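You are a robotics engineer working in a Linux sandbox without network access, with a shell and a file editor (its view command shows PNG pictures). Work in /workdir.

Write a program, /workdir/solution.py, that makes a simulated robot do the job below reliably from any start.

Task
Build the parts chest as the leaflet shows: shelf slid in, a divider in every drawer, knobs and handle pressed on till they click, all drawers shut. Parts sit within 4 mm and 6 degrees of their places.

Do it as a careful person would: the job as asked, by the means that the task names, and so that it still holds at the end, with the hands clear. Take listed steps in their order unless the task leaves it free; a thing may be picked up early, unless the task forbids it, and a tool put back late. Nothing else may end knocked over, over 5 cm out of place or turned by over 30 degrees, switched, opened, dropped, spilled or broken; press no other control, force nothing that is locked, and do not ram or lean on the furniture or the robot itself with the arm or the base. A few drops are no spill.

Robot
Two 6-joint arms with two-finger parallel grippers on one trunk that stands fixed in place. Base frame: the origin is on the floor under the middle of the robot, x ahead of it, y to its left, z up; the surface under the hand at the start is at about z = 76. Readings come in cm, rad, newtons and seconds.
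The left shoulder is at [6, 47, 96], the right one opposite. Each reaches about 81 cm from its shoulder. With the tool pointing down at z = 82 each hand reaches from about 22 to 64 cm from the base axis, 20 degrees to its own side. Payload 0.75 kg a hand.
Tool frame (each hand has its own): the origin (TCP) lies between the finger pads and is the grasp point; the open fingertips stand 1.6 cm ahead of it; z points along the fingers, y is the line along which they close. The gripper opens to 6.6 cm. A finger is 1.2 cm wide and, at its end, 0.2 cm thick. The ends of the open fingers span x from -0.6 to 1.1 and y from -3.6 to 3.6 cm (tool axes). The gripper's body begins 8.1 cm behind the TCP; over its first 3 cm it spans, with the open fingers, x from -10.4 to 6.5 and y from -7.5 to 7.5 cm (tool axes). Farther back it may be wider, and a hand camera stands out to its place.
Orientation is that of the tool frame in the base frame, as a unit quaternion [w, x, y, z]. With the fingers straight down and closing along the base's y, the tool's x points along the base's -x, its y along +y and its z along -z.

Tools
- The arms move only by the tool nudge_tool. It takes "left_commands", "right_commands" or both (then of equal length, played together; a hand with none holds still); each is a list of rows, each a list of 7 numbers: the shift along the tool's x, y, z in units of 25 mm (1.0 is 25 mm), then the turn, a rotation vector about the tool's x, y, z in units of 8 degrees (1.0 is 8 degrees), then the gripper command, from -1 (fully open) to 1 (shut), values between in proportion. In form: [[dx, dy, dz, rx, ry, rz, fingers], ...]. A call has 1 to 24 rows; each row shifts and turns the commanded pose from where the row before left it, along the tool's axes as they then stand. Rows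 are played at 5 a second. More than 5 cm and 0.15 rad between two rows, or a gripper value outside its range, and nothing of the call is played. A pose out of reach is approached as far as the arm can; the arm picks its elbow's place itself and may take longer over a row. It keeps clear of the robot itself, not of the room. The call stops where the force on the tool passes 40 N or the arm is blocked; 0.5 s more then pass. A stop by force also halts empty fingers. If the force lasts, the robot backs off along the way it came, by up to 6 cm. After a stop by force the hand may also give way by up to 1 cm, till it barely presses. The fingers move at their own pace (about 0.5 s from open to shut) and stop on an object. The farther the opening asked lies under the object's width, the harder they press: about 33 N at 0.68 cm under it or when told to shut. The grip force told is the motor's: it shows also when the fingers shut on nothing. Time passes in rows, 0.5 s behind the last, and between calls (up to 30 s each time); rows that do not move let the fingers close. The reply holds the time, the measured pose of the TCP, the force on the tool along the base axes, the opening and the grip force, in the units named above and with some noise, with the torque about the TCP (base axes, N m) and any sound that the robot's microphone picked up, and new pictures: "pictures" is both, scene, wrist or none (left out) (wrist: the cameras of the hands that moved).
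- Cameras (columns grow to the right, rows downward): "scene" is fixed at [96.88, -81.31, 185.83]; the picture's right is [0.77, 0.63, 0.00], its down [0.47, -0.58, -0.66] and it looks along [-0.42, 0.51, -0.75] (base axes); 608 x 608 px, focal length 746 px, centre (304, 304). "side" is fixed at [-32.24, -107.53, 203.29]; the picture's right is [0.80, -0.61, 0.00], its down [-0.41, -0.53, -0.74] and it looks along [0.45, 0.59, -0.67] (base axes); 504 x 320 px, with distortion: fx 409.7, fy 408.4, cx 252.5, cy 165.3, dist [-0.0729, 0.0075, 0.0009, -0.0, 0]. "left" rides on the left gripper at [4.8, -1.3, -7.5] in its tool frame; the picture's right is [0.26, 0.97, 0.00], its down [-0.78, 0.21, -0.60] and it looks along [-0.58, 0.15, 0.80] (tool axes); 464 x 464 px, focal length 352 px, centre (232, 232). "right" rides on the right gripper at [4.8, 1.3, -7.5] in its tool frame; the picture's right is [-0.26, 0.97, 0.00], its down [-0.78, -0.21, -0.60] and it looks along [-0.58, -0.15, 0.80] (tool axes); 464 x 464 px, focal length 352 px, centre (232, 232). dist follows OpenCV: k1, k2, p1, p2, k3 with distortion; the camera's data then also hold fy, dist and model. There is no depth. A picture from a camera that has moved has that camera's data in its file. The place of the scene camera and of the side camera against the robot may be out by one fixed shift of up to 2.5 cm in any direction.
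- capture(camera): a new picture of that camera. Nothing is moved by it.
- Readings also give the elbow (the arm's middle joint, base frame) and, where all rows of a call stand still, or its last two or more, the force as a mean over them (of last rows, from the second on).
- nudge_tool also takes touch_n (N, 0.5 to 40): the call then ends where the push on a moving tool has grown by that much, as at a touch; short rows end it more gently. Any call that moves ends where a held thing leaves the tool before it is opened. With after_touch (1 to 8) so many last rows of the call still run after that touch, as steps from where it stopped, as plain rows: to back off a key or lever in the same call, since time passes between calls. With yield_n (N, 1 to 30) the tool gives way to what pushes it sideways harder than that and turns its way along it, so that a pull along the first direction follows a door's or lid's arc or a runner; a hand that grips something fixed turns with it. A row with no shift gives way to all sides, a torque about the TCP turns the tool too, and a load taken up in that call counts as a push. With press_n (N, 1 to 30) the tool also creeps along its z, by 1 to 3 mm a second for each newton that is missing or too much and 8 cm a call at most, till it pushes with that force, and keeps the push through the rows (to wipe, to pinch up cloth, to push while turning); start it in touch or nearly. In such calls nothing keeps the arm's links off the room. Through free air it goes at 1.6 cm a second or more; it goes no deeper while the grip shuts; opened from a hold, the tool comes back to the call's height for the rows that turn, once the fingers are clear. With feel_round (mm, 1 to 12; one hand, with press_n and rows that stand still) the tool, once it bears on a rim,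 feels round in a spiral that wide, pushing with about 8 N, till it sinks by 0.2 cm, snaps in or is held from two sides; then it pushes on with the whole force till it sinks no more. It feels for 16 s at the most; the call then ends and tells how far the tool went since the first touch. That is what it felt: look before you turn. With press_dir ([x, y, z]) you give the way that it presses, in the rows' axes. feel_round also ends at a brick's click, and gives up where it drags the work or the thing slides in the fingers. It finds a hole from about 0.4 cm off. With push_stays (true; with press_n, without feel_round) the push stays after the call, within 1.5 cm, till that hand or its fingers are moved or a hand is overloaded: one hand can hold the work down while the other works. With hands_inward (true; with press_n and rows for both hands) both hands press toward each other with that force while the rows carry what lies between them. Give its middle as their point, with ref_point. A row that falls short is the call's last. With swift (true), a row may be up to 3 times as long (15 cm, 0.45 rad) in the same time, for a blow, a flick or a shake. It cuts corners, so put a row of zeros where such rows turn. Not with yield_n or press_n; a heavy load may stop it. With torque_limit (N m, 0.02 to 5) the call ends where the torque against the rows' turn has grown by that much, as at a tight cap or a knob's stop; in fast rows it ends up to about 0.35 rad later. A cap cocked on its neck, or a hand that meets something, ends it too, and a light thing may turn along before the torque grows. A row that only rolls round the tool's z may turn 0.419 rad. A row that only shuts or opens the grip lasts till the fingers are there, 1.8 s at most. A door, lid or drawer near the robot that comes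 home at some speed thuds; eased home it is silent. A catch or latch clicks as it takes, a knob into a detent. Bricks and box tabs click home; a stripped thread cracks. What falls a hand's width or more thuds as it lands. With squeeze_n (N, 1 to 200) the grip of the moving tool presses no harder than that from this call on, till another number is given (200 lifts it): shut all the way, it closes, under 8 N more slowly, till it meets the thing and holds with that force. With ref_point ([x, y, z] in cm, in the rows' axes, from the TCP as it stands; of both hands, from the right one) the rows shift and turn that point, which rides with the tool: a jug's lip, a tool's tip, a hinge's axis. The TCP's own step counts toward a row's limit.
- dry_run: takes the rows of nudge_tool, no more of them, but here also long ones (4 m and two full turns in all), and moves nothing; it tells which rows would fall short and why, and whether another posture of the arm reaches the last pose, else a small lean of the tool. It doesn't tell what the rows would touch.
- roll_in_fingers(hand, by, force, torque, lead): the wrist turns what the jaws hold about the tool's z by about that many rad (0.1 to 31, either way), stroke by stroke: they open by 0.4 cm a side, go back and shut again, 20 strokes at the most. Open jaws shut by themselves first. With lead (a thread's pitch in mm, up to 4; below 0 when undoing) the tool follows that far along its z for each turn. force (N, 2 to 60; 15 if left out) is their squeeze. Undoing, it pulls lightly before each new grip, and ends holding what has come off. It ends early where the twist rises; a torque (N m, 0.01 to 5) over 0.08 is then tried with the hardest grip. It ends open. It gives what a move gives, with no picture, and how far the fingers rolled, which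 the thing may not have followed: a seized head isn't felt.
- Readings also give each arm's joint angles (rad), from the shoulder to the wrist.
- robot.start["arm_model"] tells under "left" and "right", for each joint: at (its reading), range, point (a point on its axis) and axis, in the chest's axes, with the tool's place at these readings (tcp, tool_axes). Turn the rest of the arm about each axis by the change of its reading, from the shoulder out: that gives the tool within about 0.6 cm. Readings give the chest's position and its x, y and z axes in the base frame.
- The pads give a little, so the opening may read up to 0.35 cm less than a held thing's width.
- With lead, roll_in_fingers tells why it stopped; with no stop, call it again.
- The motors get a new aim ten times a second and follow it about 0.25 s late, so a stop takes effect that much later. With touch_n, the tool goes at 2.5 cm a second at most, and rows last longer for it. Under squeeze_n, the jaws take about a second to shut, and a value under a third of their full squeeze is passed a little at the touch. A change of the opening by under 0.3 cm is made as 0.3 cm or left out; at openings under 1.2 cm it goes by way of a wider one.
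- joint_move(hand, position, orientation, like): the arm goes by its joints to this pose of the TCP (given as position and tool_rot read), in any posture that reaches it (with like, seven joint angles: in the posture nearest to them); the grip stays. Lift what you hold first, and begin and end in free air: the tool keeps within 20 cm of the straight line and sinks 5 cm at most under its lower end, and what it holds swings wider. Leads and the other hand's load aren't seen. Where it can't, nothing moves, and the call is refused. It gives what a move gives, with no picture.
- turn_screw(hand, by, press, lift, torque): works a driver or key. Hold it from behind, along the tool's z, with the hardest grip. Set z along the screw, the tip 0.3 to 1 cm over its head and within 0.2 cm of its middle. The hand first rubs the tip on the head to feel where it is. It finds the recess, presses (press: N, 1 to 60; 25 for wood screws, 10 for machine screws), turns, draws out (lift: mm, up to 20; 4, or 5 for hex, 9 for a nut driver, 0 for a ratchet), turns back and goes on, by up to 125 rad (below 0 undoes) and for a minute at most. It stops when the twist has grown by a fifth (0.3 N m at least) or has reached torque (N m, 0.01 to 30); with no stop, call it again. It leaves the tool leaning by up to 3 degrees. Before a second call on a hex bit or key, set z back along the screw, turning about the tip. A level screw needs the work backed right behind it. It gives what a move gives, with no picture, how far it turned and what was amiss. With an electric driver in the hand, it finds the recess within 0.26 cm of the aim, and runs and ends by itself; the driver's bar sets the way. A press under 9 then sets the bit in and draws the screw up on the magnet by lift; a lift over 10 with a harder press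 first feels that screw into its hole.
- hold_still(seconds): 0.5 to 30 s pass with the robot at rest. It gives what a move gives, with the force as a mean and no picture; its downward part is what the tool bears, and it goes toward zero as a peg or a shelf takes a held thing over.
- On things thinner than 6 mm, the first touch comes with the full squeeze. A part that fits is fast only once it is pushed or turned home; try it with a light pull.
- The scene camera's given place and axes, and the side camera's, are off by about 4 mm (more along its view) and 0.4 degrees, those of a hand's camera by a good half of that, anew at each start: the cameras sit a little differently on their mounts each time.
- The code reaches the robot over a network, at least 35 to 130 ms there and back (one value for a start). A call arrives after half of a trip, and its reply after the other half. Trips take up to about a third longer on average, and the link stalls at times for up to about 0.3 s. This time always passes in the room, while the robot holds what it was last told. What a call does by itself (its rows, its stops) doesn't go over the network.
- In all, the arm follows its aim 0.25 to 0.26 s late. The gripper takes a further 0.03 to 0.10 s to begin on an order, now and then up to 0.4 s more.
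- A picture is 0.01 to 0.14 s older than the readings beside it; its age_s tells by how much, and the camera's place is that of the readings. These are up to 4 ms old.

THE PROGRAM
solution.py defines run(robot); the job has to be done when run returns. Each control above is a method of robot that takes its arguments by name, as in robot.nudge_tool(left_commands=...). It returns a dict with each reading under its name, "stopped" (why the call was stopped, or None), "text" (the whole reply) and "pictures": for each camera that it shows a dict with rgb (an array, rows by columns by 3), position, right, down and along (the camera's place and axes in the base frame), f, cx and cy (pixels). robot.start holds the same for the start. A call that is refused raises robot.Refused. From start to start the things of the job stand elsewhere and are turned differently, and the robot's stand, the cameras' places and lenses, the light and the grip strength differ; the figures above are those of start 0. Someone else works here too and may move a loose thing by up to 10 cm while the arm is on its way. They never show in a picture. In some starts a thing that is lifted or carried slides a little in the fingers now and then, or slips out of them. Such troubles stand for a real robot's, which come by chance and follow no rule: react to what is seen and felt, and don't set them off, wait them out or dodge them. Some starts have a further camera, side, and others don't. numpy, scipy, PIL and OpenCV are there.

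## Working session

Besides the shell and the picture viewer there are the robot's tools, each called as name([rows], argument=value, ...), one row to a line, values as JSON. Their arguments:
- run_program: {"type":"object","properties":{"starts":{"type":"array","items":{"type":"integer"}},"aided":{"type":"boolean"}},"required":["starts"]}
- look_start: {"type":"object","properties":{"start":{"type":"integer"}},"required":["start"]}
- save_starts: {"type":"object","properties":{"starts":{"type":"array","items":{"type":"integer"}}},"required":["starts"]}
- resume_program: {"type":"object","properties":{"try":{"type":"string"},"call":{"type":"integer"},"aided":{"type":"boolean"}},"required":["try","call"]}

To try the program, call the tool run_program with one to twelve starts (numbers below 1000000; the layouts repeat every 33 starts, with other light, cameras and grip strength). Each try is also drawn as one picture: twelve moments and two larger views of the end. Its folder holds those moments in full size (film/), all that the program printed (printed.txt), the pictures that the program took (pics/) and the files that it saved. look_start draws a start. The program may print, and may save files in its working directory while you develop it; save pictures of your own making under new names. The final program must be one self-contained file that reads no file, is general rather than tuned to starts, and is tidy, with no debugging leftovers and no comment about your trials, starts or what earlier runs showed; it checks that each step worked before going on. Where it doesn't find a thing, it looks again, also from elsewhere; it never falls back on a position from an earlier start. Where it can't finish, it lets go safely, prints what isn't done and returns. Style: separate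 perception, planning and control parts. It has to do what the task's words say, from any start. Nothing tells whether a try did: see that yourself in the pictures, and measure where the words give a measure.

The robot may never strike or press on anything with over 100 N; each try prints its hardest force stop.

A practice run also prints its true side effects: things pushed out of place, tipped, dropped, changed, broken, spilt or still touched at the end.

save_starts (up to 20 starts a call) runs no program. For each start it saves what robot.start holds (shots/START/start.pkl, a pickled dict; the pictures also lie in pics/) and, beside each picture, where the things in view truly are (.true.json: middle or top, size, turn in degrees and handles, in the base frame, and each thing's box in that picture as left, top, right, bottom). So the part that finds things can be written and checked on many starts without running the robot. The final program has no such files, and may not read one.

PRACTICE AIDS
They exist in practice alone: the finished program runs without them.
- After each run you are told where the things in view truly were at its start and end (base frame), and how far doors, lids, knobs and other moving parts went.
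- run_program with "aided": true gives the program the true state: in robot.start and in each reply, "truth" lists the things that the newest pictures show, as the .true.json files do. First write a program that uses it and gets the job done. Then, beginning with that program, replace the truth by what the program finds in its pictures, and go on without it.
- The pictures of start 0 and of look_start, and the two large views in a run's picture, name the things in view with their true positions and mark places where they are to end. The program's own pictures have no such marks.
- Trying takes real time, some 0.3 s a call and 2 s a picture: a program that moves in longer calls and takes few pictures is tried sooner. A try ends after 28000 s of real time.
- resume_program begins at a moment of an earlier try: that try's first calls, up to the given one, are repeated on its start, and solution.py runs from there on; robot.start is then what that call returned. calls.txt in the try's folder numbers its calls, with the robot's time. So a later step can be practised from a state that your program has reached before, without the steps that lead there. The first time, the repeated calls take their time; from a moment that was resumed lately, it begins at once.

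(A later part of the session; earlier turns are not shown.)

```bash
cd /workdir/dev; cat src/00_head.py src/10_geometry.py src/20_kinematics.py src/25_shapes.py
```

```text
"""Builds the parts chest: shelf, six dividers, six knobs, six drawers and the handle, in this order."""

import functools
import itertools
import math

import cv2
import numpy as np

cv2.setNumThreads(1)
# ---------------------------------------------------------------------------
# Geometry: poses are 4 x 4 matrices, lengths are in cm, angles in rad
# ---------------------------------------------------------------------------

X, Y, Z = np.eye(3)
DEG = math.pi / 180
TABLE_Z = 76.0


def rotation(vector):
    return cv2.Rodrigues(np.asarray(vector, float))[0]


def rotation_vector(matrix):
    axis = 0.5 * np.array([matrix[2, 1] - matrix[1, 2], matrix[0, 2] - matrix[2, 0],
                           matrix[1, 0] - matrix[0, 1]])
    sine, cosine = np.linalg.norm(axis), 0.5 * (np.trace(matrix) - 1)
    if cosine < -0.99:
        return cv2.Rodrigues(np.ascontiguousarray(matrix))[0].ravel()
    return axis * (math.atan2(sine, cosine) / sine if sine > 1e-9 else 1.0)


def quaternion_matrix(q):
    w, x, y, z = np.asarray(q, float) / np.linalg.norm(q)
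    return np.array([[1 - 2 * (y * y + z * z), 2 * (x * y - w * z), 2 * (x * z + w * y)],
                     [2 * (x * y + w * z), 1 - 2 * (x * x + z * z), 2 * (y * z - w * x)],
                     [2 * (x * z - w * y), 2 * (y * z + w * x), 1 - 2 * (x * x + y * y)]])


def rot_x(angle):
    c, s = math.cos(angle), math.sin(angle)
    return np.array([[1.0, 0, 0], [0, c, -s], [0, s, c]])


def rot_y(angle):
    c, s = math.cos(angle), math.sin(angle)
    return np.array([[c, 0, s], [0, 1.0, 0], [-s, 0, c]])


def rot_z(angle):
    c, s = math.cos(angle), math.sin(angle)
    return np.array([[c, -s, 0], [s, c, 0], [0, 0, 1.0]])


def pose(position=(0, 0, 0), axes=None):
    result = np.eye(4)
    result[:3, 3] = position
    if axes is not None:
        result[:3, :3] = axes
    return result


def flat_pose(x, y, yaw, z=TABLE_Z):
    return pose((x, y, z), rot_z(yaw))


def inverse(frame):
    return pose(-frame[:3, :3].T @ frame[:3, 3], frame[:3, :3].T)


def apply(frame, points):
    return np.asarray(points, float) @ frame[:3, :3].T + frame[:3, 3]


def shifted(frame, offset):
    return pose(frame[:3, 3] + offset, frame[:3, :3])


def nudged(frame, twist):
    """The frame shifted and turned about its own origin, both along the outer axes."""
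    return pose(frame[:3, 3] + twist[:3], rotation(twist[3:]) @ frame[:3, :3])


def difference(start, end):
    """The twist for which nudged(start, twist) is end."""
    return np.r_[end[:3, 3] - start[:3, 3], rotation_vector(end[:3, :3] @ start[:3, :3].T)]


def blend(start, end, share):
    return nudged(start, share * difference(start, end))


def yaw_of(frame):
    return math.atan2(frame[1, 0], frame[0, 0])


def wrap(angle):
    return (angle + math.pi) % (2 * math.pi) - math.pi


def unit(vector):
    return np.asarray(vector, float) / np.linalg.norm(vector)


def cross(a, b):
    return np.stack([a[..., 1] * b[..., 2] - a[..., 2] * b[..., 1],
                     a[..., 2] * b[..., 0] - a[..., 0] * b[..., 2],
                     a[..., 0] * b[..., 1] - a[..., 1] * b[..., 0]], -1)


def tool_axes(yaw=0.0, pitch=0.0, lean=0.0):
    """Fingers down, the camera looking toward yaw; pitch swings them that way, lean to its left."""
    return rot_z(yaw) @ rot_x(lean) @ rot_y(-pitch) @ np.diag([-1.0, 1.0, -1.0])
# ---------------------------------------------------------------------------
# Kinematics
# ---------------------------------------------------------------------------

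SIDES = ("left", "right")
UPPER_ARM = np.array([5.955, 0.0, 30.0])
FOREARM = 30.0
HAND_LENGTH = 19.98
JOINT_LOW = np.array([-3.0, -1.75, 0.36, -2.98, -1.78, -2.98])
JOINT_HIGH = np.array([3.0, 1.19, 3.0, 2.98, 2.14, 2.98])

# Sections of a finger from its tip back: z, least and most x, inner and outer y beyond half the opening
FINGER = np.array([(1.6, -0.1, 0.88, 0.0, 0.12), (-3.3, -1.85, 1.9, 0.5, 2.3), (-4.0, -2.15, 2.6, 0.55, 2.6),
                   (-4.7, -2.5, 2.9, 0.6, 2.8), (-5.7, -2.9, 2.8, 0.6, 2.8), (-7.7, -2.2, 2.2, 0.6, 2.8)])


def finger_corners(section, opening, side):
    z, low, high, inner, outer = section
    return np.array([(x, side * (opening / 2 + y), z) for x in (low, high) for y in (inner, outer)])


class Arm:
    """One arm's chain, with the joint offsets and the camera mount that calibration finds."""

    def __init__(self, side, start):
        self.side = side
        self.sign = 1.0 if side == "left" else -1.0
        shoulder = np.array(start["arm_model"][side]["point"][1], float)
        self.shoulder = np.round(shoulder + start["chest position"], 1)
        self.joint_signs = np.array([-self.sign, 1, 1, -self.sign, 1, -self.sign])
        along = unit([-0.577, 0.1527 * self.sign, 0.8024])
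        right = unit(np.cross(along, Z) * self.sign) * self.sign
        self.nominal_mount = pose((4.77, -1.26 * self.sign, -7.505),
                                  np.c_[right, np.cross(along, right), along])
        self.set_calibration(np.zeros(12))

    def set_calibration(self, values):
        self.calibration = np.array(values, float)
        self.offsets = self.calibration[:6]
        self.mount = nudged(self.nominal_mount, self.calibration[6:])

    def chain(self, q):
        """The tool's pose, the joints' axes and a point on each axis."""
        base = rot_z(q[0])
        elbow = self.shoulder + base @ rot_y(q[1]) @ UPPER_ARM
        forearm = base @ rot_y(q[1] + q[2])
        wrist = elbow + forearm[:, 2] * FOREARM
        rolled = forearm @ rot_z(q[3])
        hand = rolled @ rot_y(q[4])
        axes = np.array([Z, base[:, 1], base[:, 1], forearm[:, 2], rolled[:, 1], hand[:, 2]])
        points = np.array([self.shoulder, self.shoulder, elbow, wrist, wrist, wrist])
        return pose(wrist + hand[:, 2] * HAND_LENGTH, hand @ rot_z(q[5])), axes, points

    def forward(self, q):
        return self.chain(q)[0]

    def jacobian(self, q, point=None):
        tool, axes, points = self.chain(q)
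        point = tool[:3, 3] if point is None else point
        return np.vstack([cross(axes, point - points).T, axes.T])

    def solve(self, tool, near=None):
        """Joint angles for a pose with the wrist bent downward, or as it is in near; else None."""
        wrist = tool[:3, 3] - HAND_LENGTH * tool[:3, 2] - self.shoulder
        radius, upper = math.hypot(wrist[0], wrist[1]), math.hypot(UPPER_ARM[0], UPPER_ARM[2])
        cosine = (radius ** 2 + wrist[2] ** 2 - upper ** 2 - FOREARM ** 2) / (2 * upper * FOREARM)
        if abs(cosine) > 1:
            return None
        bend, crank = math.acos(cosine), math.atan2(UPPER_ARM[0], UPPER_ARM[2])
        q0 = math.atan2(wrist[1], wrist[0])
        q1 = (math.atan2(radius, wrist[2]) - crank
              - math.atan2(FOREARM * math.sin(bend), upper + FOREARM * math.cos(bend)))
        rest = (rot_z(q0) @ rot_y(q1 + bend + crank)).T @ tool[:3, :3]
        q = np.array([q0, q1, bend + crank, math.atan2(rest[1, 2], rest[0, 2]),
                      math.acos(min(1.0, max(-1.0, rest[2, 2]))), math.atan2(rest[2, 1], -rest[2, 0])])
        if near is not None and abs(wrap(q[3] - near[3])) > math.pi / 2:
            q[3:] = wrap(q[3] + math.pi), -q[4], wrap(q[5] + math.pi)
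        return q

    def within_limits(self, q, margin=0.0):
        motors = q - self.offsets
        return bool(np.all(motors > JOINT_LOW + margin) and np.all(motors < JOINT_HIGH - margin))

    def reach(self, tool, margin=0.04):
        """Joint angles for a pose that the arm can take with some room to spare, else None."""
        q = self.solve(tool)
        if q is None or not self.within_limits(q, margin) or q[4] < 0.12 or abs(q[3]) > 2.2:
            return None
        return q

    def motor_angles(self, reply):
        """The joint readings, sharpened with the finer readings of the tool and the elbow."""
        q = np.array(reply[self.side + "_joint angles"], float)[[0, 1, 3, 4, 5, 6]] * self.joint_signs
        tool, axes, points = self.chain(q)
        told = pose(reply[self.side + "_position"], quaternion_matrix(reply[self.side + "_tool_rot"]))
        elbow = np.zeros((3, 6))
        elbow[:, :2] = cross(axes[:2], points[2] - points[:2]).T
        rows = np.vstack([self.jacobian(q), elbow, np.eye(6)])
        misses = np.r_[difference(tool, told), reply[self.side + "_elbow"] - points[2], np.zeros(6)]
        weights = 1 / np.repeat([0.01, 0.001, 0.02, 0.0006, 0.0006], 3)
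        return q + np.linalg.lstsq(rows * weights[:, None], misses * weights, rcond=None)[0]
# ---------------------------------------------------------------------------
# The parts' shapes. A part's x runs from its front to its back, its z upward.
# ---------------------------------------------------------------------------


class Shape:
    """Solid boxes, and the edges that show in pictures, cut into short pieces.

    An edge is (start, end, radius); one with a radius is the axis of a rod whose outline shows.
    """

    def __init__(self, name, boxes, edges, piece=1.0, opaque=True):
        self.name, self.opaque = name, opaque
        bounds = np.sort(np.array(boxes, float).reshape(-1, 3, 2), axis=2)
        self.centres, self.halves = bounds.mean(2), np.diff(bounds, axis=2)[..., 0] / 2
        self.low, self.high = bounds[..., 0].min(0), bounds[..., 1].max(0)
        self.middle = (self.low + self.high) / 2
        pieces = []
        for start, end, radius in edges:
            start, end = np.array(start, float), np.array(end, float)
            count = max(1, round(np.linalg.norm(end - start) / piece))
            pieces += [np.r_[start + (end - start) * (index + 0.5) / count, (end - start) / count, side]
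                       for index in range(count) for side in {radius, -radius}]
        pieces = np.array(pieces)
        self.points, self.spans, self.radii = pieces[:, :3], pieces[:, 3:6], pieces[:, 6]


def strokes(*points, radius=0.0):
    return [(start, end, radius) for start, end in zip(points, points[1:])]


def loop(*points):
    return strokes(*points, points[0])


def level_loop(x0, x1, half_width, z):
    return loop((x0, -half_width, z), (x1, -half_width, z), (x1, half_width, z), (x0, half_width, z))


def circle(centre, radius, u, v, count=10):
    reach = radius * (1 + 3.3 / count ** 2)
    return loop(*[centre + reach * (math.cos(angle) * u + math.sin(angle) * v)
                  for angle in np.arange(count) * 2 * math.pi / count])


def both_sides(edges):
    flip = np.array([1, -1, 1])
    return edges + [(start * flip, end * flip, radius) for start, end, radius in edges]


def block_edges(half_depth, half_width, height):
    return (level_loop(-half_depth, half_depth, half_width, height)
            + level_loop(-half_depth, half_depth, half_width, 0)
            + both_sides([((x, half_width, 0), (x, half_width, height), 0.0)
                          for x in (-half_depth, half_depth)]))


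def paired(x0, x1, y0, y1, z0, z1):
    return [(x0, x1, y0, y1, z0, z1), (x0, x1, -y0, -y1, z0, z1)]


def block(name, half_depth, half_width, height):
    return Shape(name, [(-half_depth, half_depth, -half_width, half_width, 0, height)],
                 block_edges(half_depth, half_width, height))


CASE_FRONT, CASE_FLOOR, CASE_LEDGE, CASE_TOP, SOCKET_TOP = -4.45, 1.4, 5.45, 9.8, 10.7
BAY_PITCH, SOCKET_Y = 5.55, 4.0
CASE = Shape(
    "case",
    [(-4.45, 4.45, -8.5, 8.5, 0, CASE_FLOOR), (-4.45, 4.45, -8.5, 8.5, 9.6, CASE_TOP),
     (4.25, 4.45, -8.5, 8.5, 0, CASE_TOP), *paired(-4.45, 4.45, 8.3, 8.5, 0, CASE_TOP),
     *paired(-0.7, 0.7, 3.3, 4.7, CASE_TOP, SOCKET_TOP)],
    block_edges(4.45, 8.5, CASE_TOP) + strokes((-4.45, -8.3, CASE_FLOOR), (-4.45, 8.3, CASE_FLOOR))
    + both_sides(circle((0, SOCKET_Y, SOCKET_TOP), 0.7, X, Y, 8)
                 + circle((0, SOCKET_Y, SOCKET_TOP), 0.33, X, Y, 6)),
    piece=1.4)

SHELF_PLATE, RIB_Y, RIB_TOP = 0.12, 2.78, 1.5
SHELF = Shape(
    "shelf",
    [(-4.2, 4.2, -8.2, 8.2, 0, SHELF_PLATE), *paired(-4.2, 4.2, 2.72, 2.84, 0, RIB_TOP)],
    both_sides(strokes((-4.2, 0, SHELF_PLATE), (-4.2, 7.95, SHELF_PLATE), (-3.6, 8.2, SHELF_PLATE),
                       (3.6, 8.2, SHELF_PLATE), (4.2, 7.95, SHELF_PLATE), (4.2, 0, SHELF_PLATE))
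               + strokes((-4.2, 2.72, RIB_TOP), (4.2, 2.72, RIB_TOP))
               + strokes((-4.2, 2.84, SHELF_PLATE), (-4.2, 2.84, RIB_TOP), (4.2, 2.84, RIB_TOP),
                         (4.2, 2.84, SHELF_PLATE))),
    piece=1.3)

DRAWER_END, DRAWER_SIDE, DRAWER_TOP, DRAWER_WALL = 4.16, 2.52, 3.6, 0.12
GROOVE = np.array([0.3, 0.0, DRAWER_WALL])
HOLE = np.array([-DRAWER_END, 0.0, 1.8])
DRAWER = Shape(
    "drawer",
    [(-4.16, 4.16, -2.52, 2.52, 0, 0.12), (-4.16, -4.04, -2.6, 2.6, 0, 3.6), (4.04, 4.16, -2.52, 2.52, 0, 3.6),
     *paired(-4.16, 4.16, 2.4, 2.52, 0, 3.6)],
    block_edges(DRAWER_END, DRAWER_SIDE, DRAWER_TOP) + level_loop(-4.04, 4.04, 2.4, DRAWER_TOP)
    + circle(HOLE, 0.38, Y, Z, 8))

DIVIDER_TOP = 3.2
DIVIDER = Shape(
    "divider",
    [(-0.08, 0.08, -2.35, 2.35, 0, DIVIDER_TOP)],
    [edge for x in (-0.08, 0.08) for edge in loop((x, -2.35, 0), (x, 2.35, 0), (x, 2.35, 3.2), (x, -2.35, 3.2))],
    piece=0.8)

KNOB_RADIUS, KNOB_LENGTH, PIN_LENGTH = 0.86, 1.6, 0.8
KNOB = Shape(
    "knob",
    [(-KNOB_LENGTH, 0, -0.8, 0.8, -0.8, 0.8), (0, PIN_LENGTH, -0.3, 0.3, -0.3, 0.3)],
    strokes((-1.45, 0, 0), (-0.6, 0, 0), radius=KNOB_RADIUS) + strokes((-0.3, 0, 0), (0, 0, 0), radius=0.72)
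    + strokes((0.05, 0, 0), (0.65, 0, 0), radius=0.34),
    piece=0.3, opaque=False)

WIRE_RADIUS, COLLAR_RADIUS, BAR_Z, HANDLE_PIN = 0.46, 0.61, 2.55, 0.7
HANDLE = Shape(
    "handle",
    [(-0.46, 0.46, -4.3, 4.3, 2.1, 3.0), *paired(-0.5, 0.5, 3.5, 4.5, 0, 2.6),
     *paired(-0.28, 0.28, 3.72, 4.28, -HANDLE_PIN, 0)],
    both_sides(strokes((0, 0, BAR_Z), (0, 2.8, BAR_Z), (0, 3.4, 2.39), (0, 3.84, 1.95), (0, 4, 1.35), (0, 4, 0.4),
                       radius=WIRE_RADIUS)
               + strokes((0, 4, 0.3), (0, 4, 0), radius=COLLAR_RADIUS)
               + strokes((0, 4, -0.05), (0, 4, -0.5), radius=0.28)),
    piece=0.7, opaque=False)
```

```bash
cd /workdir/dev; cat src/30_views.py src/40_edges.py
```

```text
# ---------------------------------------------------------------------------
# Perception: pictures and self-calibration
# ---------------------------------------------------------------------------


class View:
    """One picture with its camera; a hand's picture follows that arm's calibration."""

    def __init__(self, picture, arm=None, motors=None, opening=None):
        self.rgb = picture["rgb"]
        self.focal = picture["f"]
        self.centre = np.array([picture["cx"], picture["cy"]]) - 0.5
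        self.arm, self.motors, self.opening = arm, motors, opening
        if arm is None:
            u, _, v = np.linalg.svd(np.c_[picture["right"], picture["down"], picture["along"]])
            self.camera = pose(picture["position"], u @ v)
        self.update()

    def update(self):
        if self.arm is not None:
            self.tool = self.arm.forward(self.motors + self.arm.offsets)
            self.camera = self.tool @ self.arm.mount

    def tones(self):
        """Lightness and two hues on a log scale, in which a change counts alike in light and shade."""
        logs = np.log(cv2.GaussianBlur(self.rgb.astype(np.float32), (0, 0), 0.7) + 20)
        return cv2.transform(logs, np.array([[1 / 3, 1 / 3, 1 / 3], [1.5, 0, -1.5], [-1, 2, -1]]))

    def clear(self):
        """The pixels that the hand's own fingers leave free."""
        mask = np.ones(self.rgb.shape[:2], np.uint8)
        for side, index in itertools.product((1, -1), range(len(FINGER) - 1) if self.arm else ()):
            corners = np.vstack([finger_corners(FINGER[index + k], self.opening, side) for k in (0, 1)])
            pixels, depths = self.project(apply(self.tool, corners))
            hull = cv2.convexHull(np.clip(pixels[depths > 0.2], -9000, 9000).astype(np.int32))
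            cv2.fillConvexPoly(mask, hull, 0)
        return cv2.erode(mask, np.ones((9, 9), np.uint8), borderValue=0)

    def shows(self, points):
        pixels, depths = self.project(points)
        cells = np.clip(pixels, 0, np.array(self.clear.shape[::-1]) - 1).astype(int)
        return (depths > 1) & (self.clear[cells[..., 1], cells[..., 0]] > 0)

    def project(self, points):
        """Pixels and depths of points in the base frame."""
        local = (np.asarray(points, float) - self.camera[:3, 3]) @ self.camera[:3, :3]
        depth = local[..., 2]
        return local[..., :2] / np.maximum(depth, 1e-3)[..., None] * self.focal + self.centre, depth

    def rays(self, pixels):
        flat = (np.asarray(pixels, float) - self.centre) / self.focal
        return flat @ self.camera[:3, :2].T + self.camera[:3, 2]

    def on_level(self, pixels, z):
        rays = self.rays(pixels)
        return self.camera[:3, 3] + rays * ((z - self.camera[2, 3]) / np.minimum(rays[..., 2:], -1e-3))

    def level_homography(self, corner, cell, z):
        """From the cells of a level grid (columns along x, rows along y) to pixels."""
        lens = np.array([[self.focal, 0, self.centre[0]], [0, self.focal, self.centre[1]], [0, 0, 1]])
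        origin = np.array([corner[0], corner[1], z]) - self.camera[:3, 3]
        return lens @ self.camera[:3, :3].T @ np.c_[X * cell, Y * cell, origin]


def warp(image, homography, size):
    return cv2.warpPerspective(image, homography, size, flags=cv2.INTER_LINEAR | cv2.WARP_INVERSE_MAP)


def bench_features(view, cell=0.1, size=520):
    """Pixels, places and descriptors of the specks on the bench, found in a view from straight above."""
    middle = view.on_level(view.centre, TABLE_Z)[:2]
    corner = middle - cell * size / 2
    corner[0] = max(corner[0], 35.0)
    homography = view.level_homography(corner, cell, TABLE_Z)
    grey = cv2.cvtColor(view.rgb, cv2.COLOR_RGB2GRAY)
    top = warp(grey, homography, (size, size))
    mask = cv2.erode((top > 0.4 * np.percentile(grey, 80)).astype(np.uint8), np.ones((9, 9), np.uint8))
    keys, descriptors = cv2.SIFT_create(900, contrastThreshold=0.008).detectAndCompute(top, mask)
    if descriptors is None:
        return np.zeros((0, 2)), np.zeros((0, 2)), np.zeros((0, 128), np.float32)
    cells = np.array([key.pt for key in keys]) - 0.25
    places = corner + cells * cell
    near = np.linalg.norm(places - view.camera[:2, 3], axis=1) < 1.7 * (view.camera[2, 3] - TABLE_Z)
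    return cv2.perspectiveTransform(cells[None], homography)[0][near], places[near], descriptors[near]


def match_features(first, second, reach=7.0):
    """Indices of the features that two views share on one plane."""
    (_, places_a, a), (_, places_b, b) = first, second
    if min(len(a), len(b)) < 12:
        return None
    keep_a = np.flatnonzero(np.all((places_a > places_b.min(0) - 3) & (places_a < places_b.max(0) + 3), 1))
    keep_b = np.flatnonzero(np.all((places_b > places_a.min(0) - 3) & (places_b < places_a.max(0) + 3), 1))
    if min(len(keep_a), len(keep_b)) < 30:
        return None
    pairs = np.array([(keep_a[best.queryIdx], keep_b[best.trainIdx])
                      for best, other in cv2.BFMatcher().knnMatch(a[keep_a], b[keep_b], 2)
                      if best.distance < 0.8 * other.distance], int).reshape(-1, 2)
    pairs = pairs[np.linalg.norm(places_a[pairs[:, 0]] - places_b[pairs[:, 1]], axis=1) < reach]
    if len(pairs) < 10:
        return None
    _, agree = cv2.findHomography(places_a[pairs[:, 0]], places_b[pairs[:, 1]], cv2.RANSAC, 0.2)
    return pairs[agree.ravel() > 0] if agree is not None and agree.sum() >= 10 else None


def bench_point_slopes(view, pixels):
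    """Where pixels meet the bench, how that moves with the arm's calibration, and how far off it is."""
    eye = view.camera[:3, 3]
    points = view.on_level(pixels, TABLE_Z)
    rays = points - eye
    twists = np.zeros((6, 12))
    twists[:, :6] = view.arm.jacobian(view.motors + view.arm.offsets, eye)
    twists[:3, 6:9] = twists[3:, 9:] = view.tool[:3, :3]
    moves = twists[:3].T + cross(twists[3:].T[None], rays[:, None])
    slopes = moves[..., :2] - moves[..., 2:] * (rays[:, :2] / rays[:, 2:])[:, None]
    return points[:, :2], slopes.transpose(0, 2, 1), np.sum(rays ** 2, 1) / -rays[:, 2]


def calibrate(arms, views):
    """Finds both arms' joint offsets and camera mounts so that their views of the bench agree.

    Returns the typical disagreement that is left, in cm, and the number of agreeing points.
    """
    features = [bench_features(view) for view in views]
    links = []
    for i, j in itertools.combinations(range(len(views)), 2):
        pairs = match_features(features[i], features[j])
        if pairs is not None:
            links.append((i, j, features[i][0][pairs[:, 0]], features[j][0][pairs[:, 1]]))
    if not links:
        return math.inf, 0
    spread = np.tile(np.r_[np.array([1.5, 0.6, 0.8, 3, 3, 4]) * DEG, [0.25] * 3, [0.2 * DEG] * 3], 2)
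    values = np.concatenate([arms[side].calibration for side in SIDES])
    for step in range(16):
        normal, pull, gaps = np.diag(spread ** -2.0), -values / spread ** 2, []
        for i, j, pixels_i, pixels_j in links:
            rows, miss, distance = np.zeros((len(pixels_i), 2, 24)), 0.0, 0.0
            for view, pixels, sign in ((views[i], pixels_i, 1), (views[j], pixels_j, -1)):
                points, slopes, far = bench_point_slopes(view, pixels)
                first = 12 * SIDES.index(view.arm.side)
                rows[:, :, first:first + 12] += sign * slopes
                miss, distance = miss + sign * points, distance + far
            gap = np.linalg.norm(miss, axis=1)
            noise = max(0.001, 0.04 * 0.6 ** step) * distance
            weights = np.repeat(1 / (noise ** 2 + gap ** 2) / (1 + len(gap) / 25), 2)
            rows = rows.reshape(-1, 24)
            normal += rows.T @ (rows * weights[:, None])
            pull -= rows.T @ (weights * miss.ravel())
            gaps.append(gap)
        values = values + np.linalg.solve(normal, pull)
        for index, side in enumerate(SIDES):
            arms[side].set_calibration(values[12 * index:12 * index + 12])
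        for view in views:
            view.update()
    gaps = np.concatenate(gaps)
    return float(np.median(gaps)), int(np.sum(gaps < 0.15))
# ---------------------------------------------------------------------------
# Perception: fitting a shape's edges to pictures
# ---------------------------------------------------------------------------

PROFILE = np.arange(-40, 41)
RANDOM = np.random.default_rng(0)


class Solids:
    """The boxes of several placed shapes, for rays and distances."""

    def __init__(self, placed):
        placed = list(placed)
        self.centres = np.reshape([point for shape, frame in placed for point in apply(frame, shape.centres)], (-1, 3))
        self.halves = np.reshape([half for shape, _ in placed for half in shape.halves], (-1, 3))
        self.axes = np.reshape([frame[:3, :3] for shape, frame in placed for _ in shape.halves], (-1, 3, 3))

    def local(self, points, chosen=slice(None)):
        return (points[None] - self.centres[chosen, None]) @ self.axes[chosen]

    def hide(self, eye, points, slack=0.04):
        """Which points lie behind a box as seen from the eye."""
        start = self.local(eye[None])
        ways = self.local(points) - start + 1e-9
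        halves = np.maximum(self.halves - slack, 0.02)[:, None]
        first, second = (-halves - start) / ways, (halves - start) / ways
        enter, leave = np.minimum(first, second).max(2), np.maximum(first, second).min(2)
        return np.any((enter < leave) & (enter < 0.995) & (leave > 0), axis=0)


def seen_pieces(shape, frame, view, solids):
    """Places and spans of the pieces of a shape's edges that a picture can show."""
    eye = view.camera[:3, 3]
    points, spans = apply(frame, shape.points), shape.spans @ frame[:3, :3].T
    across = cross(spans, points - eye)
    points = points + across * (shape.radii / (np.linalg.norm(across, axis=1) + 1e-9))[:, None]
    seen = view.shows(points)
    seen[seen] = ~solids.hide(eye, points[seen])
    return points[seen], spans[seen]


def edge_profiles(shape, frame, views, others, ways):
    """For each piece of edge: how edge-like the picture is across it, and how the ways of moving shift it.

    Shifts are in steps of the profile, which are a pixel or less apart for small ways.
    """
    solids = Solids(list(others) + [(shape, frame)] * shape.opaque)
    strengths, slopes, steps = [np.zeros((0, len(PROFILE)))], [np.zeros((0, len(ways)))], [np.zeros(0)]
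    for view in views:
        points, spans = seen_pieces(shape, frame, view, solids)
        pixels = view.project(points)[0]
        along = view.project(points + spans / 2)[0] - view.project(points - spans / 2)[0]
        lengths = np.linalg.norm(along, axis=1)
        long = lengths > 2.0
        if not long.any():
            continue
        points, pixels, along = points[long], pixels[long], along[long]
        normals = along[:, ::-1] * (1, -1) / lengths[long, None]
        moves = ways[:, None, :3] + cross(ways[:, None, 3:], (points - frame[:3, 3])[None])
        slope = 100 * np.sum((view.project(points + moves / 100)[0] - pixels) * normals, axis=2).T
        step = np.maximum(0.4, np.linalg.norm(slope, axis=1) * 2.5 / PROFILE[-1])
        samples = (pixels[:, None, None] + (normals * step[:, None])[:, None, None] * PROFILE[:, None]
                   + along[:, None, None] * np.linspace(-0.4, 0.4, 5)[:, None, None]).astype(np.float32)
        samples = samples.reshape(-1, len(PROFILE), 2)
        tones = cv2.remap(view.tones, samples, None, cv2.INTER_LINEAR, borderMode=cv2.BORDER_REPLICATE)
        change = np.gradient(tones.reshape(len(points), 5, -1, 3).mean(1), axis=1)
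        contrast = np.linalg.norm(change, axis=2) / np.minimum(step, 1.0)[:, None]
        clear = cv2.remap(view.clear, samples, None, cv2.INTER_NEAREST).reshape(len(points), 5, -1).min(1)
        strengths.append(np.where(clear > 0, contrast / (contrast + 0.06), 0.3))
        slopes.append(slope / step[:, None])
        steps.append(step)
    return np.vstack(strengths).astype(np.float32), np.vstack(slopes), np.concatenate(steps)


def sample_profiles(strengths, shifts):
    """Each profile's strength at a number of shifts."""
    rows = np.broadcast_to(np.arange(len(strengths), dtype=np.float32)[:, None], shifts.shape)
    return cv2.remap(strengths, (shifts + PROFILE[-1]).astype(np.float32), np.ascontiguousarray(rows),
                     cv2.INTER_LINEAR, borderMode=cv2.BORDER_REPLICATE)


def best_move(strengths, slopes, count):
    """The mix of the ways of moving that lays the pieces on the strongest edges, by an annealed search."""
    size = slopes.shape[1]
    curvature = slopes.T @ slopes / len(slopes)
    guesses = np.vstack([np.zeros(size), RANDOM.normal(size=(3 * count, size))])
    for blur in (4.0, 2.8, 2.0, 1.4, 1.0, 0.7, 0.4, 0.2, 0.1):
        smooth = cv2.GaussianBlur(strengths, (0, 1), max(blur / 2, 0.5))
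        scores = sample_profiles(smooth, slopes @ guesses.T).sum(0) - 0.15 * np.sum(guesses ** 2, axis=1)
        best = guesses[np.argsort(-scores)[:count // 16]]
        stride = np.linalg.cholesky(np.linalg.inv(curvature * size / blur ** 2 + np.eye(size) * 16 / blur))
        guesses = np.vstack([best, np.repeat(best, 15, axis=0) + RANDOM.normal(size=(15 * len(best), size)) @ stride.T])
    return best.mean(0)


def fit_edges(shape, frame, views, ways, others=(), rounds=(1.0, 0.25), count=320):
    """Lays a shape onto its edges in the pictures.

    ways are the twists, one standard deviation long, by which it may be off. Returns the pose,
    the share of the visible pieces that found an edge, and the number of those pieces.
    """
    ways = np.array(ways, float)
    for scale in rounds:
        strengths, slopes, _ = edge_profiles(shape, frame, views, others, ways * scale)
        if len(slopes) < 6:
            return frame, 0.0, 0
        frame = nudged(frame, best_move(strengths, slopes, count) @ ways * scale)
    return (frame, *edge_support(shape, frame, views, others))


def edge_support(shape, frame, views, others=()):
    strengths = edge_profiles(shape, frame, views, others, np.zeros((1, 6)))[0]
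    if not len(strengths):
        return 0.0, 0
    here = strengths[:, PROFILE[-1] - 2:PROFILE[-1] + 3].max(1)
    return float(np.mean(np.clip((here - np.median(strengths, axis=1)) / 0.25, 0, 1))), len(here)


def level_ways(shift, turn):
    return [np.r_[X * shift, 0, 0, 0], np.r_[Y * shift, 0, 0, 0], np.r_[0, 0, 0, Z * turn]]


def tilting_ways(lift, tilt):
    return [np.r_[Z * lift, 0, 0, 0], np.r_[0, 0, 0, X * tilt], np.r_[0, 0, 0, Y * tilt]]
```

```bash
cd /workdir/dev; cat src/60_control.py src/80_job.py devtail.py lib.py sv.py build.py e3.py
```

```text
# ---------------------------------------------------------------------------
# Control: one hand, steered in its true pose against friction and sag
# ---------------------------------------------------------------------------

FULL_OPENING = 6.6
FRICTION_LAG = np.array([0.0045, 0.011, 0.0035, 0.004, 0.002, 0.004])
MOVE_COST = np.array([4.0, 10.0, 4.0, 4.0, 3.0, 2.0])
MAX_ROWS = 24


class Failure(Exception):
    """A step did not work."""


class Hand:
    """Keeps track of where a hand is and where its motors aim, and moves it."""

    def __init__(self, rig, side, start):
        self.rig, self.side = rig, side
        self.arm = Arm(side, start)
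        self.read(start)
        self.aim = self.motors.copy()
        self.sag = np.zeros(6)
        self.grip = 1 - 2 * self.opening / FULL_OPENING

    def read(self, reply):
        self.motors = self.arm.motor_angles(reply)
        self.opening = reply[self.side + "_opening"]
        self.squeeze = reply[self.side + "_gripper_force"]
        self.force = np.array(reply[self.side + "_wrist_force"], float)

    @property
    def q(self):
        return self.motors + self.arm.offsets

    @property
    def tool(self):
        return self.arm.forward(self.q)

    def joints_for(self, tool, near=None):
        q = self.arm.solve(tool, self.q if near is None else near)
        if q is None or not self.arm.within_limits(q, -0.03):
            raise Failure(f"the {self.side} hand cannot reach {np.round(tool[:3, 3], 1)}")
        return q

    def rows_through(self, aims):
        """Rows that take the motors' aim through these joint angles."""
        rows, last = [], self.arm.forward(self.aim)
        for aim in aims:
            goal = self.arm.forward(aim)
            whole = difference(last, goal)
            parts = int(max(np.linalg.norm(whole[:3]) / 4.9, np.linalg.norm(whole[3:]) / 0.147)) + 1
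            for _ in range(parts):
                step = np.r_[last[:3, :3].T @ whole[:3] / 2.5, last[:3, :3].T @ whole[3:] / (8 * DEG)]
                rows.append([*map(float, step / parts), float(self.grip)])
                last = nudged(last, whole / parts)
            self.aim = aim
        return rows

    def aims_along(self, path):
        """Motor aims for a path of true joint angles: each leads its joint by what friction holds back."""
        aims, last = [], self.q
        lead = np.clip(self.aim + self.sag - self.motors, -FRICTION_LAG, FRICTION_LAG)
        for q in path:
            moving = np.abs(q - last) > 0.0007
            lead = np.where(moving, FRICTION_LAG * np.sign(q - last), 0.6 * lead)
            aims.append(q - self.arm.offsets - self.sag + lead)
            last = np.where(moving, q, last)
        self.lead = lead
        return aims

    def learn_sag(self, share):
        """Joints that were led to their place show by their miss how far they hang."""
        led = np.abs(self.lead) >= FRICTION_LAG
        self.sag += np.where(led, share, 0.0) * (self.motors - self.aim + self.lead - self.sag)

    def line(self, goal, step=4.0, start=None):
        """Joint angles along a straight way to a pose."""
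        start = self.tool if start is None else start
        whole = difference(start, goal)
        count = int(max(np.linalg.norm(whole[:3]) / step, np.linalg.norm(whole[3:]) / 0.13)) + 1
        path = [self.q]
        for index in range(count):
            path.append(self.joints_for(nudged(start, whole * (index + 1) / count), path[-1]))
        return path[1:]

    def swing(self, goal, start=None):
        """Joint angles along the joints' own straight way to other joint angles."""
        start = self.q if start is None else start
        shares = np.linspace(0, 1, 13)
        tools = [self.arm.forward(start + share * (goal - start)) for share in shares]
        steps = np.array([difference(a, b) for a, b in zip(tools, tools[1:])])
        rows = np.r_[0, np.cumsum(np.maximum(np.linalg.norm(steps[:, :3], axis=1) / 4.2,
                                             np.linalg.norm(steps[:, 3:], axis=1) / 0.13) + 1e-6)]
        marks = np.linspace(0, rows[-1], int(rows[-1]) + 2)[1:]
        return [start + share * (goal - start) for share in np.interp(marks, rows, shares)]

    def follow(self, path, rest=1, **options):
        """Moves through free air along a path of joint angles."""
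        rows = self.rows_through(self.aims_along(path))
        reply = self.rig.play({self: rows + self.still(rest)}, **options)
        if not reply["stopped"]:
            self.learn_sag(0.7)
        return reply

    def still(self, count):
        return [[0.0] * 6 + [float(self.grip)]] * count

    def settle(self, goal, within=0.1, tries=6, point=(0, 0, 0), weights=(1, 1, 1), turn=1.0 * DEG):
        """Corrects until a point of the tool is that near its place; weights are along the base axes."""
        scale = np.r_[np.array(weights) / within, [1 / turn] * 3]
        at = pose(point)
        for attempt in range(tries + 1):
            here = self.tool @ at
            miss = difference(here, goal @ at) * scale
            if np.linalg.norm(miss[:3]) < 1 and np.linalg.norm(miss[3:]) < 1:
                return True
            if attempt < tries:
                slopes = self.arm.jacobian(self.q, here[:3, 3]) * scale[:, None]
                change = np.linalg.solve(slopes.T @ slopes + np.diag((6 * MOVE_COST) ** 2), slopes.T @ miss)
                self.rig.play({self: self.rows_through(self.aims_along([self.q + change]))})
                self.learn_sag(0.5)
        return False

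    def move(self, goal, within=None, step=4.0, **options):
        reply = self.follow(self.line(goal, step), **options)
        if within and not reply["stopped"]:
            self.settle(goal, within)
        return reply

    def open_to(self, width, rest=1):
        self.grip = float(np.clip(1 - 2 * width / FULL_OPENING, -1, 1))
        return self.rig.play({self: self.still(rest)})

    def look(self):
        return self.rig.look(self)[0]


class Rig:
    """The robot with both its hands."""

    def __init__(self, robot):
        self.robot = robot
        self.hands = {side: Hand(self, side, robot.start) for side in SIDES}
        self.left, self.right = self.hands["left"], self.hands["right"]

    def play(self, rows, pictures="none", **options):
        """Plays rows of one or both hands, in as many calls as that takes, until one is stopped."""
        count = max(map(len, rows.values()))
        rows = {hand: own + hand.still(count - len(own)) for hand, own in rows.items()}
        for first in range(0, count, MAX_ROWS):
            commands = {hand.side + "_commands": own[first:first + MAX_ROWS] for hand, own in rows.items()}
            last = first + MAX_ROWS >= count
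            reply = self.robot.nudge_tool(**commands, pictures=pictures if last else "none", **options)
            for hand in self.hands.values():
                hand.read(reply)
            if reply["stopped"]:
                for hand in rows:
                    hand.aim = hand.motors - hand.sag
                break
        return reply

    def follow(self, paths, rest=1, **options):
        reply = self.play({hand: hand.rows_through(hand.aims_along(path)) + hand.still(rest)
                           for hand, path in paths.items()}, **options)
        if not reply["stopped"]:
            for hand in paths:
                hand.learn_sag(0.7)
        return reply

    def views(self, reply):
        return [View(reply["pictures"][side], hand.arm, hand.motors, hand.opening)
                for side, hand in self.hands.items() if side in reply["pictures"]]

    def look(self, *hands):
        return self.views(self.play({hand: hand.still(1) for hand in hands}, pictures="wrist"))
# TCP x, distance to the hand's own side, z; then yaw, pitch and lean toward the middle, in degrees
TOUR = [((36, 3, 101), (5, 0, 0)), ((44, 8, 101), (55, 5, 0)), ((50, 12, 98), (-70, -10, 22)),
        ((50, 12, 102), (35, 14, 0)), ((33, 18, 102), (10, -16, 0)), ((54, 27, 103), (15, 0, 0)),
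        ((52, 32, 94), (120, -12, -25)), ((33, 33, 102), (10, -18, 0)), ((56, 44, 102), (20, -5, 0)),
        ((54, 60, 99), (85, -8, -12)), ((35, 52, 102), (5, -15, 6)), ((48, 38, 94), (-80, -5, -15))]


def tour_pose(hand, stop):
    (x, y, z), (yaw, pitch, lean) = stop
    sign = hand.arm.sign
    return pose((x, sign * y, z), tool_axes(-sign * yaw * DEG, pitch * DEG, -sign * lean * DEG))


def survey(rig):
    views = []
    for stops in zip(TOUR, TOUR[6:] + TOUR[:6]):
        paths = {hand: hand.swing(hand.joints_for(tour_pose(hand, stop)))
                 for hand, stop in zip((rig.right, rig.left), stops)}
        views += rig.views(rig.follow(paths, rest=3, pictures="wrist"))
    print("calibration", calibrate({side: hand.arm for side, hand in rig.hands.items()}, views))
    return views
import pickle, time
np.set_printoptions(precision=2, suppress=True, linewidth=200)
CALLS = []
class Spy:
    """logs all calls (without pixels, which the run folder keeps)"""
    def __init__(s, robot): s.r = robot; s.start = robot.start; s.Refused = robot.Refused; s.last = robot.start
    def __getattr__(s, name):
        f = getattr(s.r, name)
        def call(**kw):
            rep = f(**kw); s.last = rep
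            CALLS.append((name, kw, {k: v for k, v in rep.items() if k != 'pictures'}))
            return rep
        return call
LOGF = open('log.txt', 'w', buffering=1)
def log(*a): print(f'[{len(CALLS)}]', *a, file=LOGF)
SAVED = {}
def keep(tag, views):
    for v in (views if isinstance(views, list) else [views]):
        SAVED.setdefault(tag, []).append(dict(png=cv2.imencode('.png', v.rgb)[1], side=v.arm.side if v.arm else None, motors=v.motors, opening=v.opening, camera=v.camera, f=v.focal, call=len(CALLS)))
def dump(rig):
    pickle.dump(dict(calls=CALLS, saved=SAVED, cal={s: h.arm.calibration for s, h in rig.hands.items()}), open('dump.pkl', 'wb'))
def truth(rig, name):
    return [t for t in rig.robot.last.get('truth', []) if name in t['name']]
def go(hand, p, yaw=0, pitch=0, lean=0, **kw):
    return hand.move(pose(p, tool_axes(yaw * DEG, pitch * DEG, lean * DEG)), **kw)
def run(robot):
    rig = Rig(Spy(robot))
    try: experiment(rig)
    except Exception:
        import traceback; log(traceback.format_exc()); print(traceback.format_exc()[-600:])
    finally: dump(rig)
def usecal(rig, name):
    for s, c in pickle.load(open('/workdir/dev/' + name, 'rb')).items(): rig.hands[s].arm.set_calibration(c)
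def st(h, tag=''):
    log(tag, h.side, 'p', h.tool[:3, 3], 'aim', h.arm.forward(h.aim + h.arm.offsets + h.sag)[:3, 3], 'F', h.force, 'open', h.opening, h.squeeze, h.rig.robot.last['stopped'], [l for l in h.rig.robot.last['text'].split('\n') if 'sound' in l or 'hear' in l])
def jgo(hand, p, yaw=0, pitch=0, lean=0, **kw):
    return hand.follow(hand.swing(hand.joints_for(pose(p, tool_axes(yaw * DEG, pitch * DEG, lean * DEG)))), **kw)
import os
os.environ.setdefault('OPENBLAS_NUM_THREADS','1')
import glob,pickle,time,sys,json
for _f in sorted(glob.glob('/workdir/dev/src/*.py')): exec(compile(open(_f).read(),_f,'exec'))
from mont import mont
np.set_printoptions(precision=2,suppress=True,linewidth=200)
def start_of(s): return pickle.load(open(f'/workdir/shots/{s%33}/start.pkl','rb'))
def log_views(d,arms):
    V=[]
    for l in pickle.load(open(d+'/log.pkl','rb')):
        c=l['side']; rep=l['rep']
        if c in rep['pictures']: V.append(View(rep['pictures'][c],arms[c],arms[c].motor_angles(rep),rep[c+'_opening']))
    return V
def load_run(d):
    D=pickle.load(open(d+'/dump.pkl','rb')); s=int(d.rstrip('/').split('start')[-1])
    arms={k:Arm(k,start_of(s)) for k in SIDES}
    for k in arms: arms[k].set_calibration(D['cal'][k])
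    V={}
    for tag,L in D['saved'].items():
        V[tag]=[]
        for e in L:
            rgb=cv2.imdecode(e['png'],1); pic=dict(rgb=rgb,f=e['f'],cx=rgb.shape[1]/2,cy=rgb.shape[0]/2)
            if e['side']: v=View(pic,arms[e['side']],e['motors'],e['opening'])
            else:
                C=e['camera']; v=View(dict(pic,right=C[:3,0],down=C[:3,1],along=C[:3,2],position=C[:3,3]))
            v.call=e['call']; V[tag].append(v)
    return D,arms,V
def bgr(v,scale=1,gamma=1):
    im=(255*(v.rgb[...,::-1]/255.)**gamma).astype(np.uint8)
    return cv2.resize(im,None,fx=scale,fy=scale,interpolation=cv2.INTER_CUBIC) if scale!=1 else im.copy()
def flip(im): return cv2.rotate(im,cv2.ROTATE_180)
def rect(v,o,u,w,ur,wr,ppc=60,gamma=1,grid=True,gain=1):
    """picture of the plane o+a*u+b*w; a to the right, b upward"""
    o,u,w=map(lambda a:np.array(a,float),(o,u,w))
    a=np.arange(ur[0],ur[1],1/ppc); b=np.arange(wr[1],wr[0],-1/ppc)
    P=o+a[None,:,None]*u+b[:,None,None]*w
    px,_=v.project(P)
    im=cv2.remap(np.clip(bgr(v,1,gamma)*float(gain),0,255).astype(np.uint8),px[...,0].astype(np.float32),px[...,1].astype(np.float32),cv2.INTER_CUBIC)
    if grid:
        for x in np.arange(np.ceil(ur[0]),ur[1]):
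            for y in np.arange(np.ceil(wr[0]),wr[1]):
                c=(int(round((x-ur[0])*ppc)),int(round((wr[1]-y)*ppc)))
                cv2.drawMarker(im,c,(255,255,0) if x and y else (0,0,255),cv2.MARKER_CROSS,7,1)
    return im
def draw(v,placed,scale=2,gamma=.8,im=None,mask=False,others=()):
    im=bgr(v,scale,gamma) if im is None else im
    if mask:
        for c in cv2.findContours(cv2.resize(v.clear,None,fx=scale,fy=scale,interpolation=0),cv2.RETR_LIST,cv2.CHAIN_APPROX_SIMPLE)[0]: cv2.polylines(im,[c],True,(255,0,255),1)
    for sh,F in placed:
        P,S=seen_pieces(sh,F,v,Solids([(sh,F)]*sh.opaque+list(others)))
        for a,b in zip(v.project(P-S*.3)[0],v.project(P+S*.3)[0]):
            cv2.line(im,tuple(((a+.5)*scale*16-8).astype(int).tolist()),tuple(((b+.5)*scale*16-8).astype(int).tolist()),(0,255,255),1,cv2.LINE_AA,4)
    return im
def desc(F): return np.r_[F[:3,3],yaw_of(F)/DEG,np.degrees(np.arccos(np.clip(F[2,2],-1,1)))]
from lib import *
# sv.py run cols scale tag[:i,j] ...
D,arms,V=load_run(glob.glob('/workdir/runs/'+sys.argv[1]+'*')[0])
ims=[];lab=[]
for a in sys.argv[4:]:
    t=a.split(':')[0]; idx=eval('np.r_['+a.split(':',1)[1]+']') if ':' in a else range(len(V[t]))
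    for i in idx:
        v=V[t][i]; ims.append(flip(bgr(v,float(sys.argv[3]),.8)) if v.arm else bgr(v,float(sys.argv[3])*464/608)); lab.append(f'{t}{i} c{v.call}')
cv2.imwrite('/workdir/v/a.png',mont(ims,int(sys.argv[2]),lab))
import glob,sys
def source():
    return '\n\n'.join(open(f).read() for f in sorted(glob.glob('/workdir/dev/src/*.py')))
if __name__=='__main__':
    s=source()
    for t in sys.argv[1:]: s+='\n\n'+open('/workdir/dev/'+t).read()
    open('/workdir/solution.py','w').write(s)
    compile(s,'solution.py','exec')
def experiment(rig):
    keep('tour', survey(rig))
```

View /workdir/start0/pics/000_scene.png

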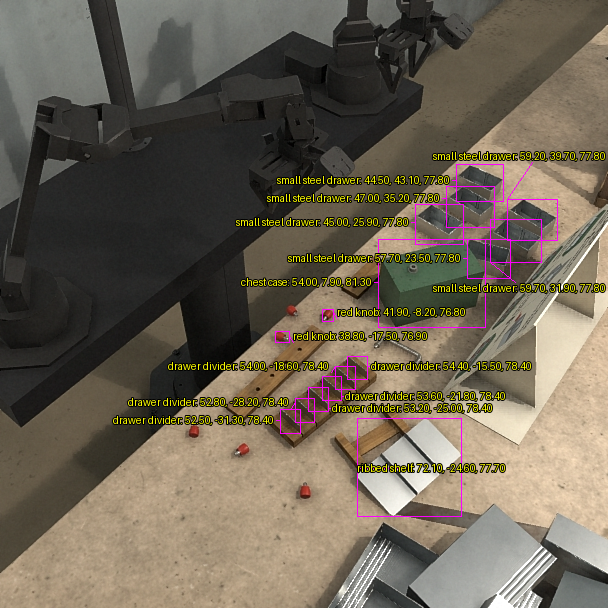

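```bash
cd /workdir/dev; python3 sv.py 008_start0 6 0.62 tour; ls ../v | head -50; cat mont.py
```

```text
a.png
b.png
c.png
m0.png
m1.png
m2.png
m3.png
import cv2, numpy as np, sys
def mont(ims,cols,labels=None):
    h=max(i.shape[0] for i in ims); w=max(i.shape[1] for i in ims)
    rows=(len(ims)+cols-1)//cols
    M=np.zeros((rows*h,cols*w,3),np.uint8)
    for k,i in enumerate(ims):
        r,c=divmod(k,cols); M[r*h:r*h+i.shape[0],c*w:c*w+i.shape[1]]=i
        if labels: cv2.putText(M,str(labels[k]),(c*w+4,r*h+20),0,0.7,(0,255,255),2)
    return M
if __name__=='__main__':
    for j,rg in enumerate([range(1,10),range(10,19),range(19,28),range(28,33)]):
        ims=[cv2.imread(f'shots/{s}/pics/000_scene.png') for s in rg]
        cv2.imwrite(f'v/m{j}.png',mont(ims,3,list(rg)))
```

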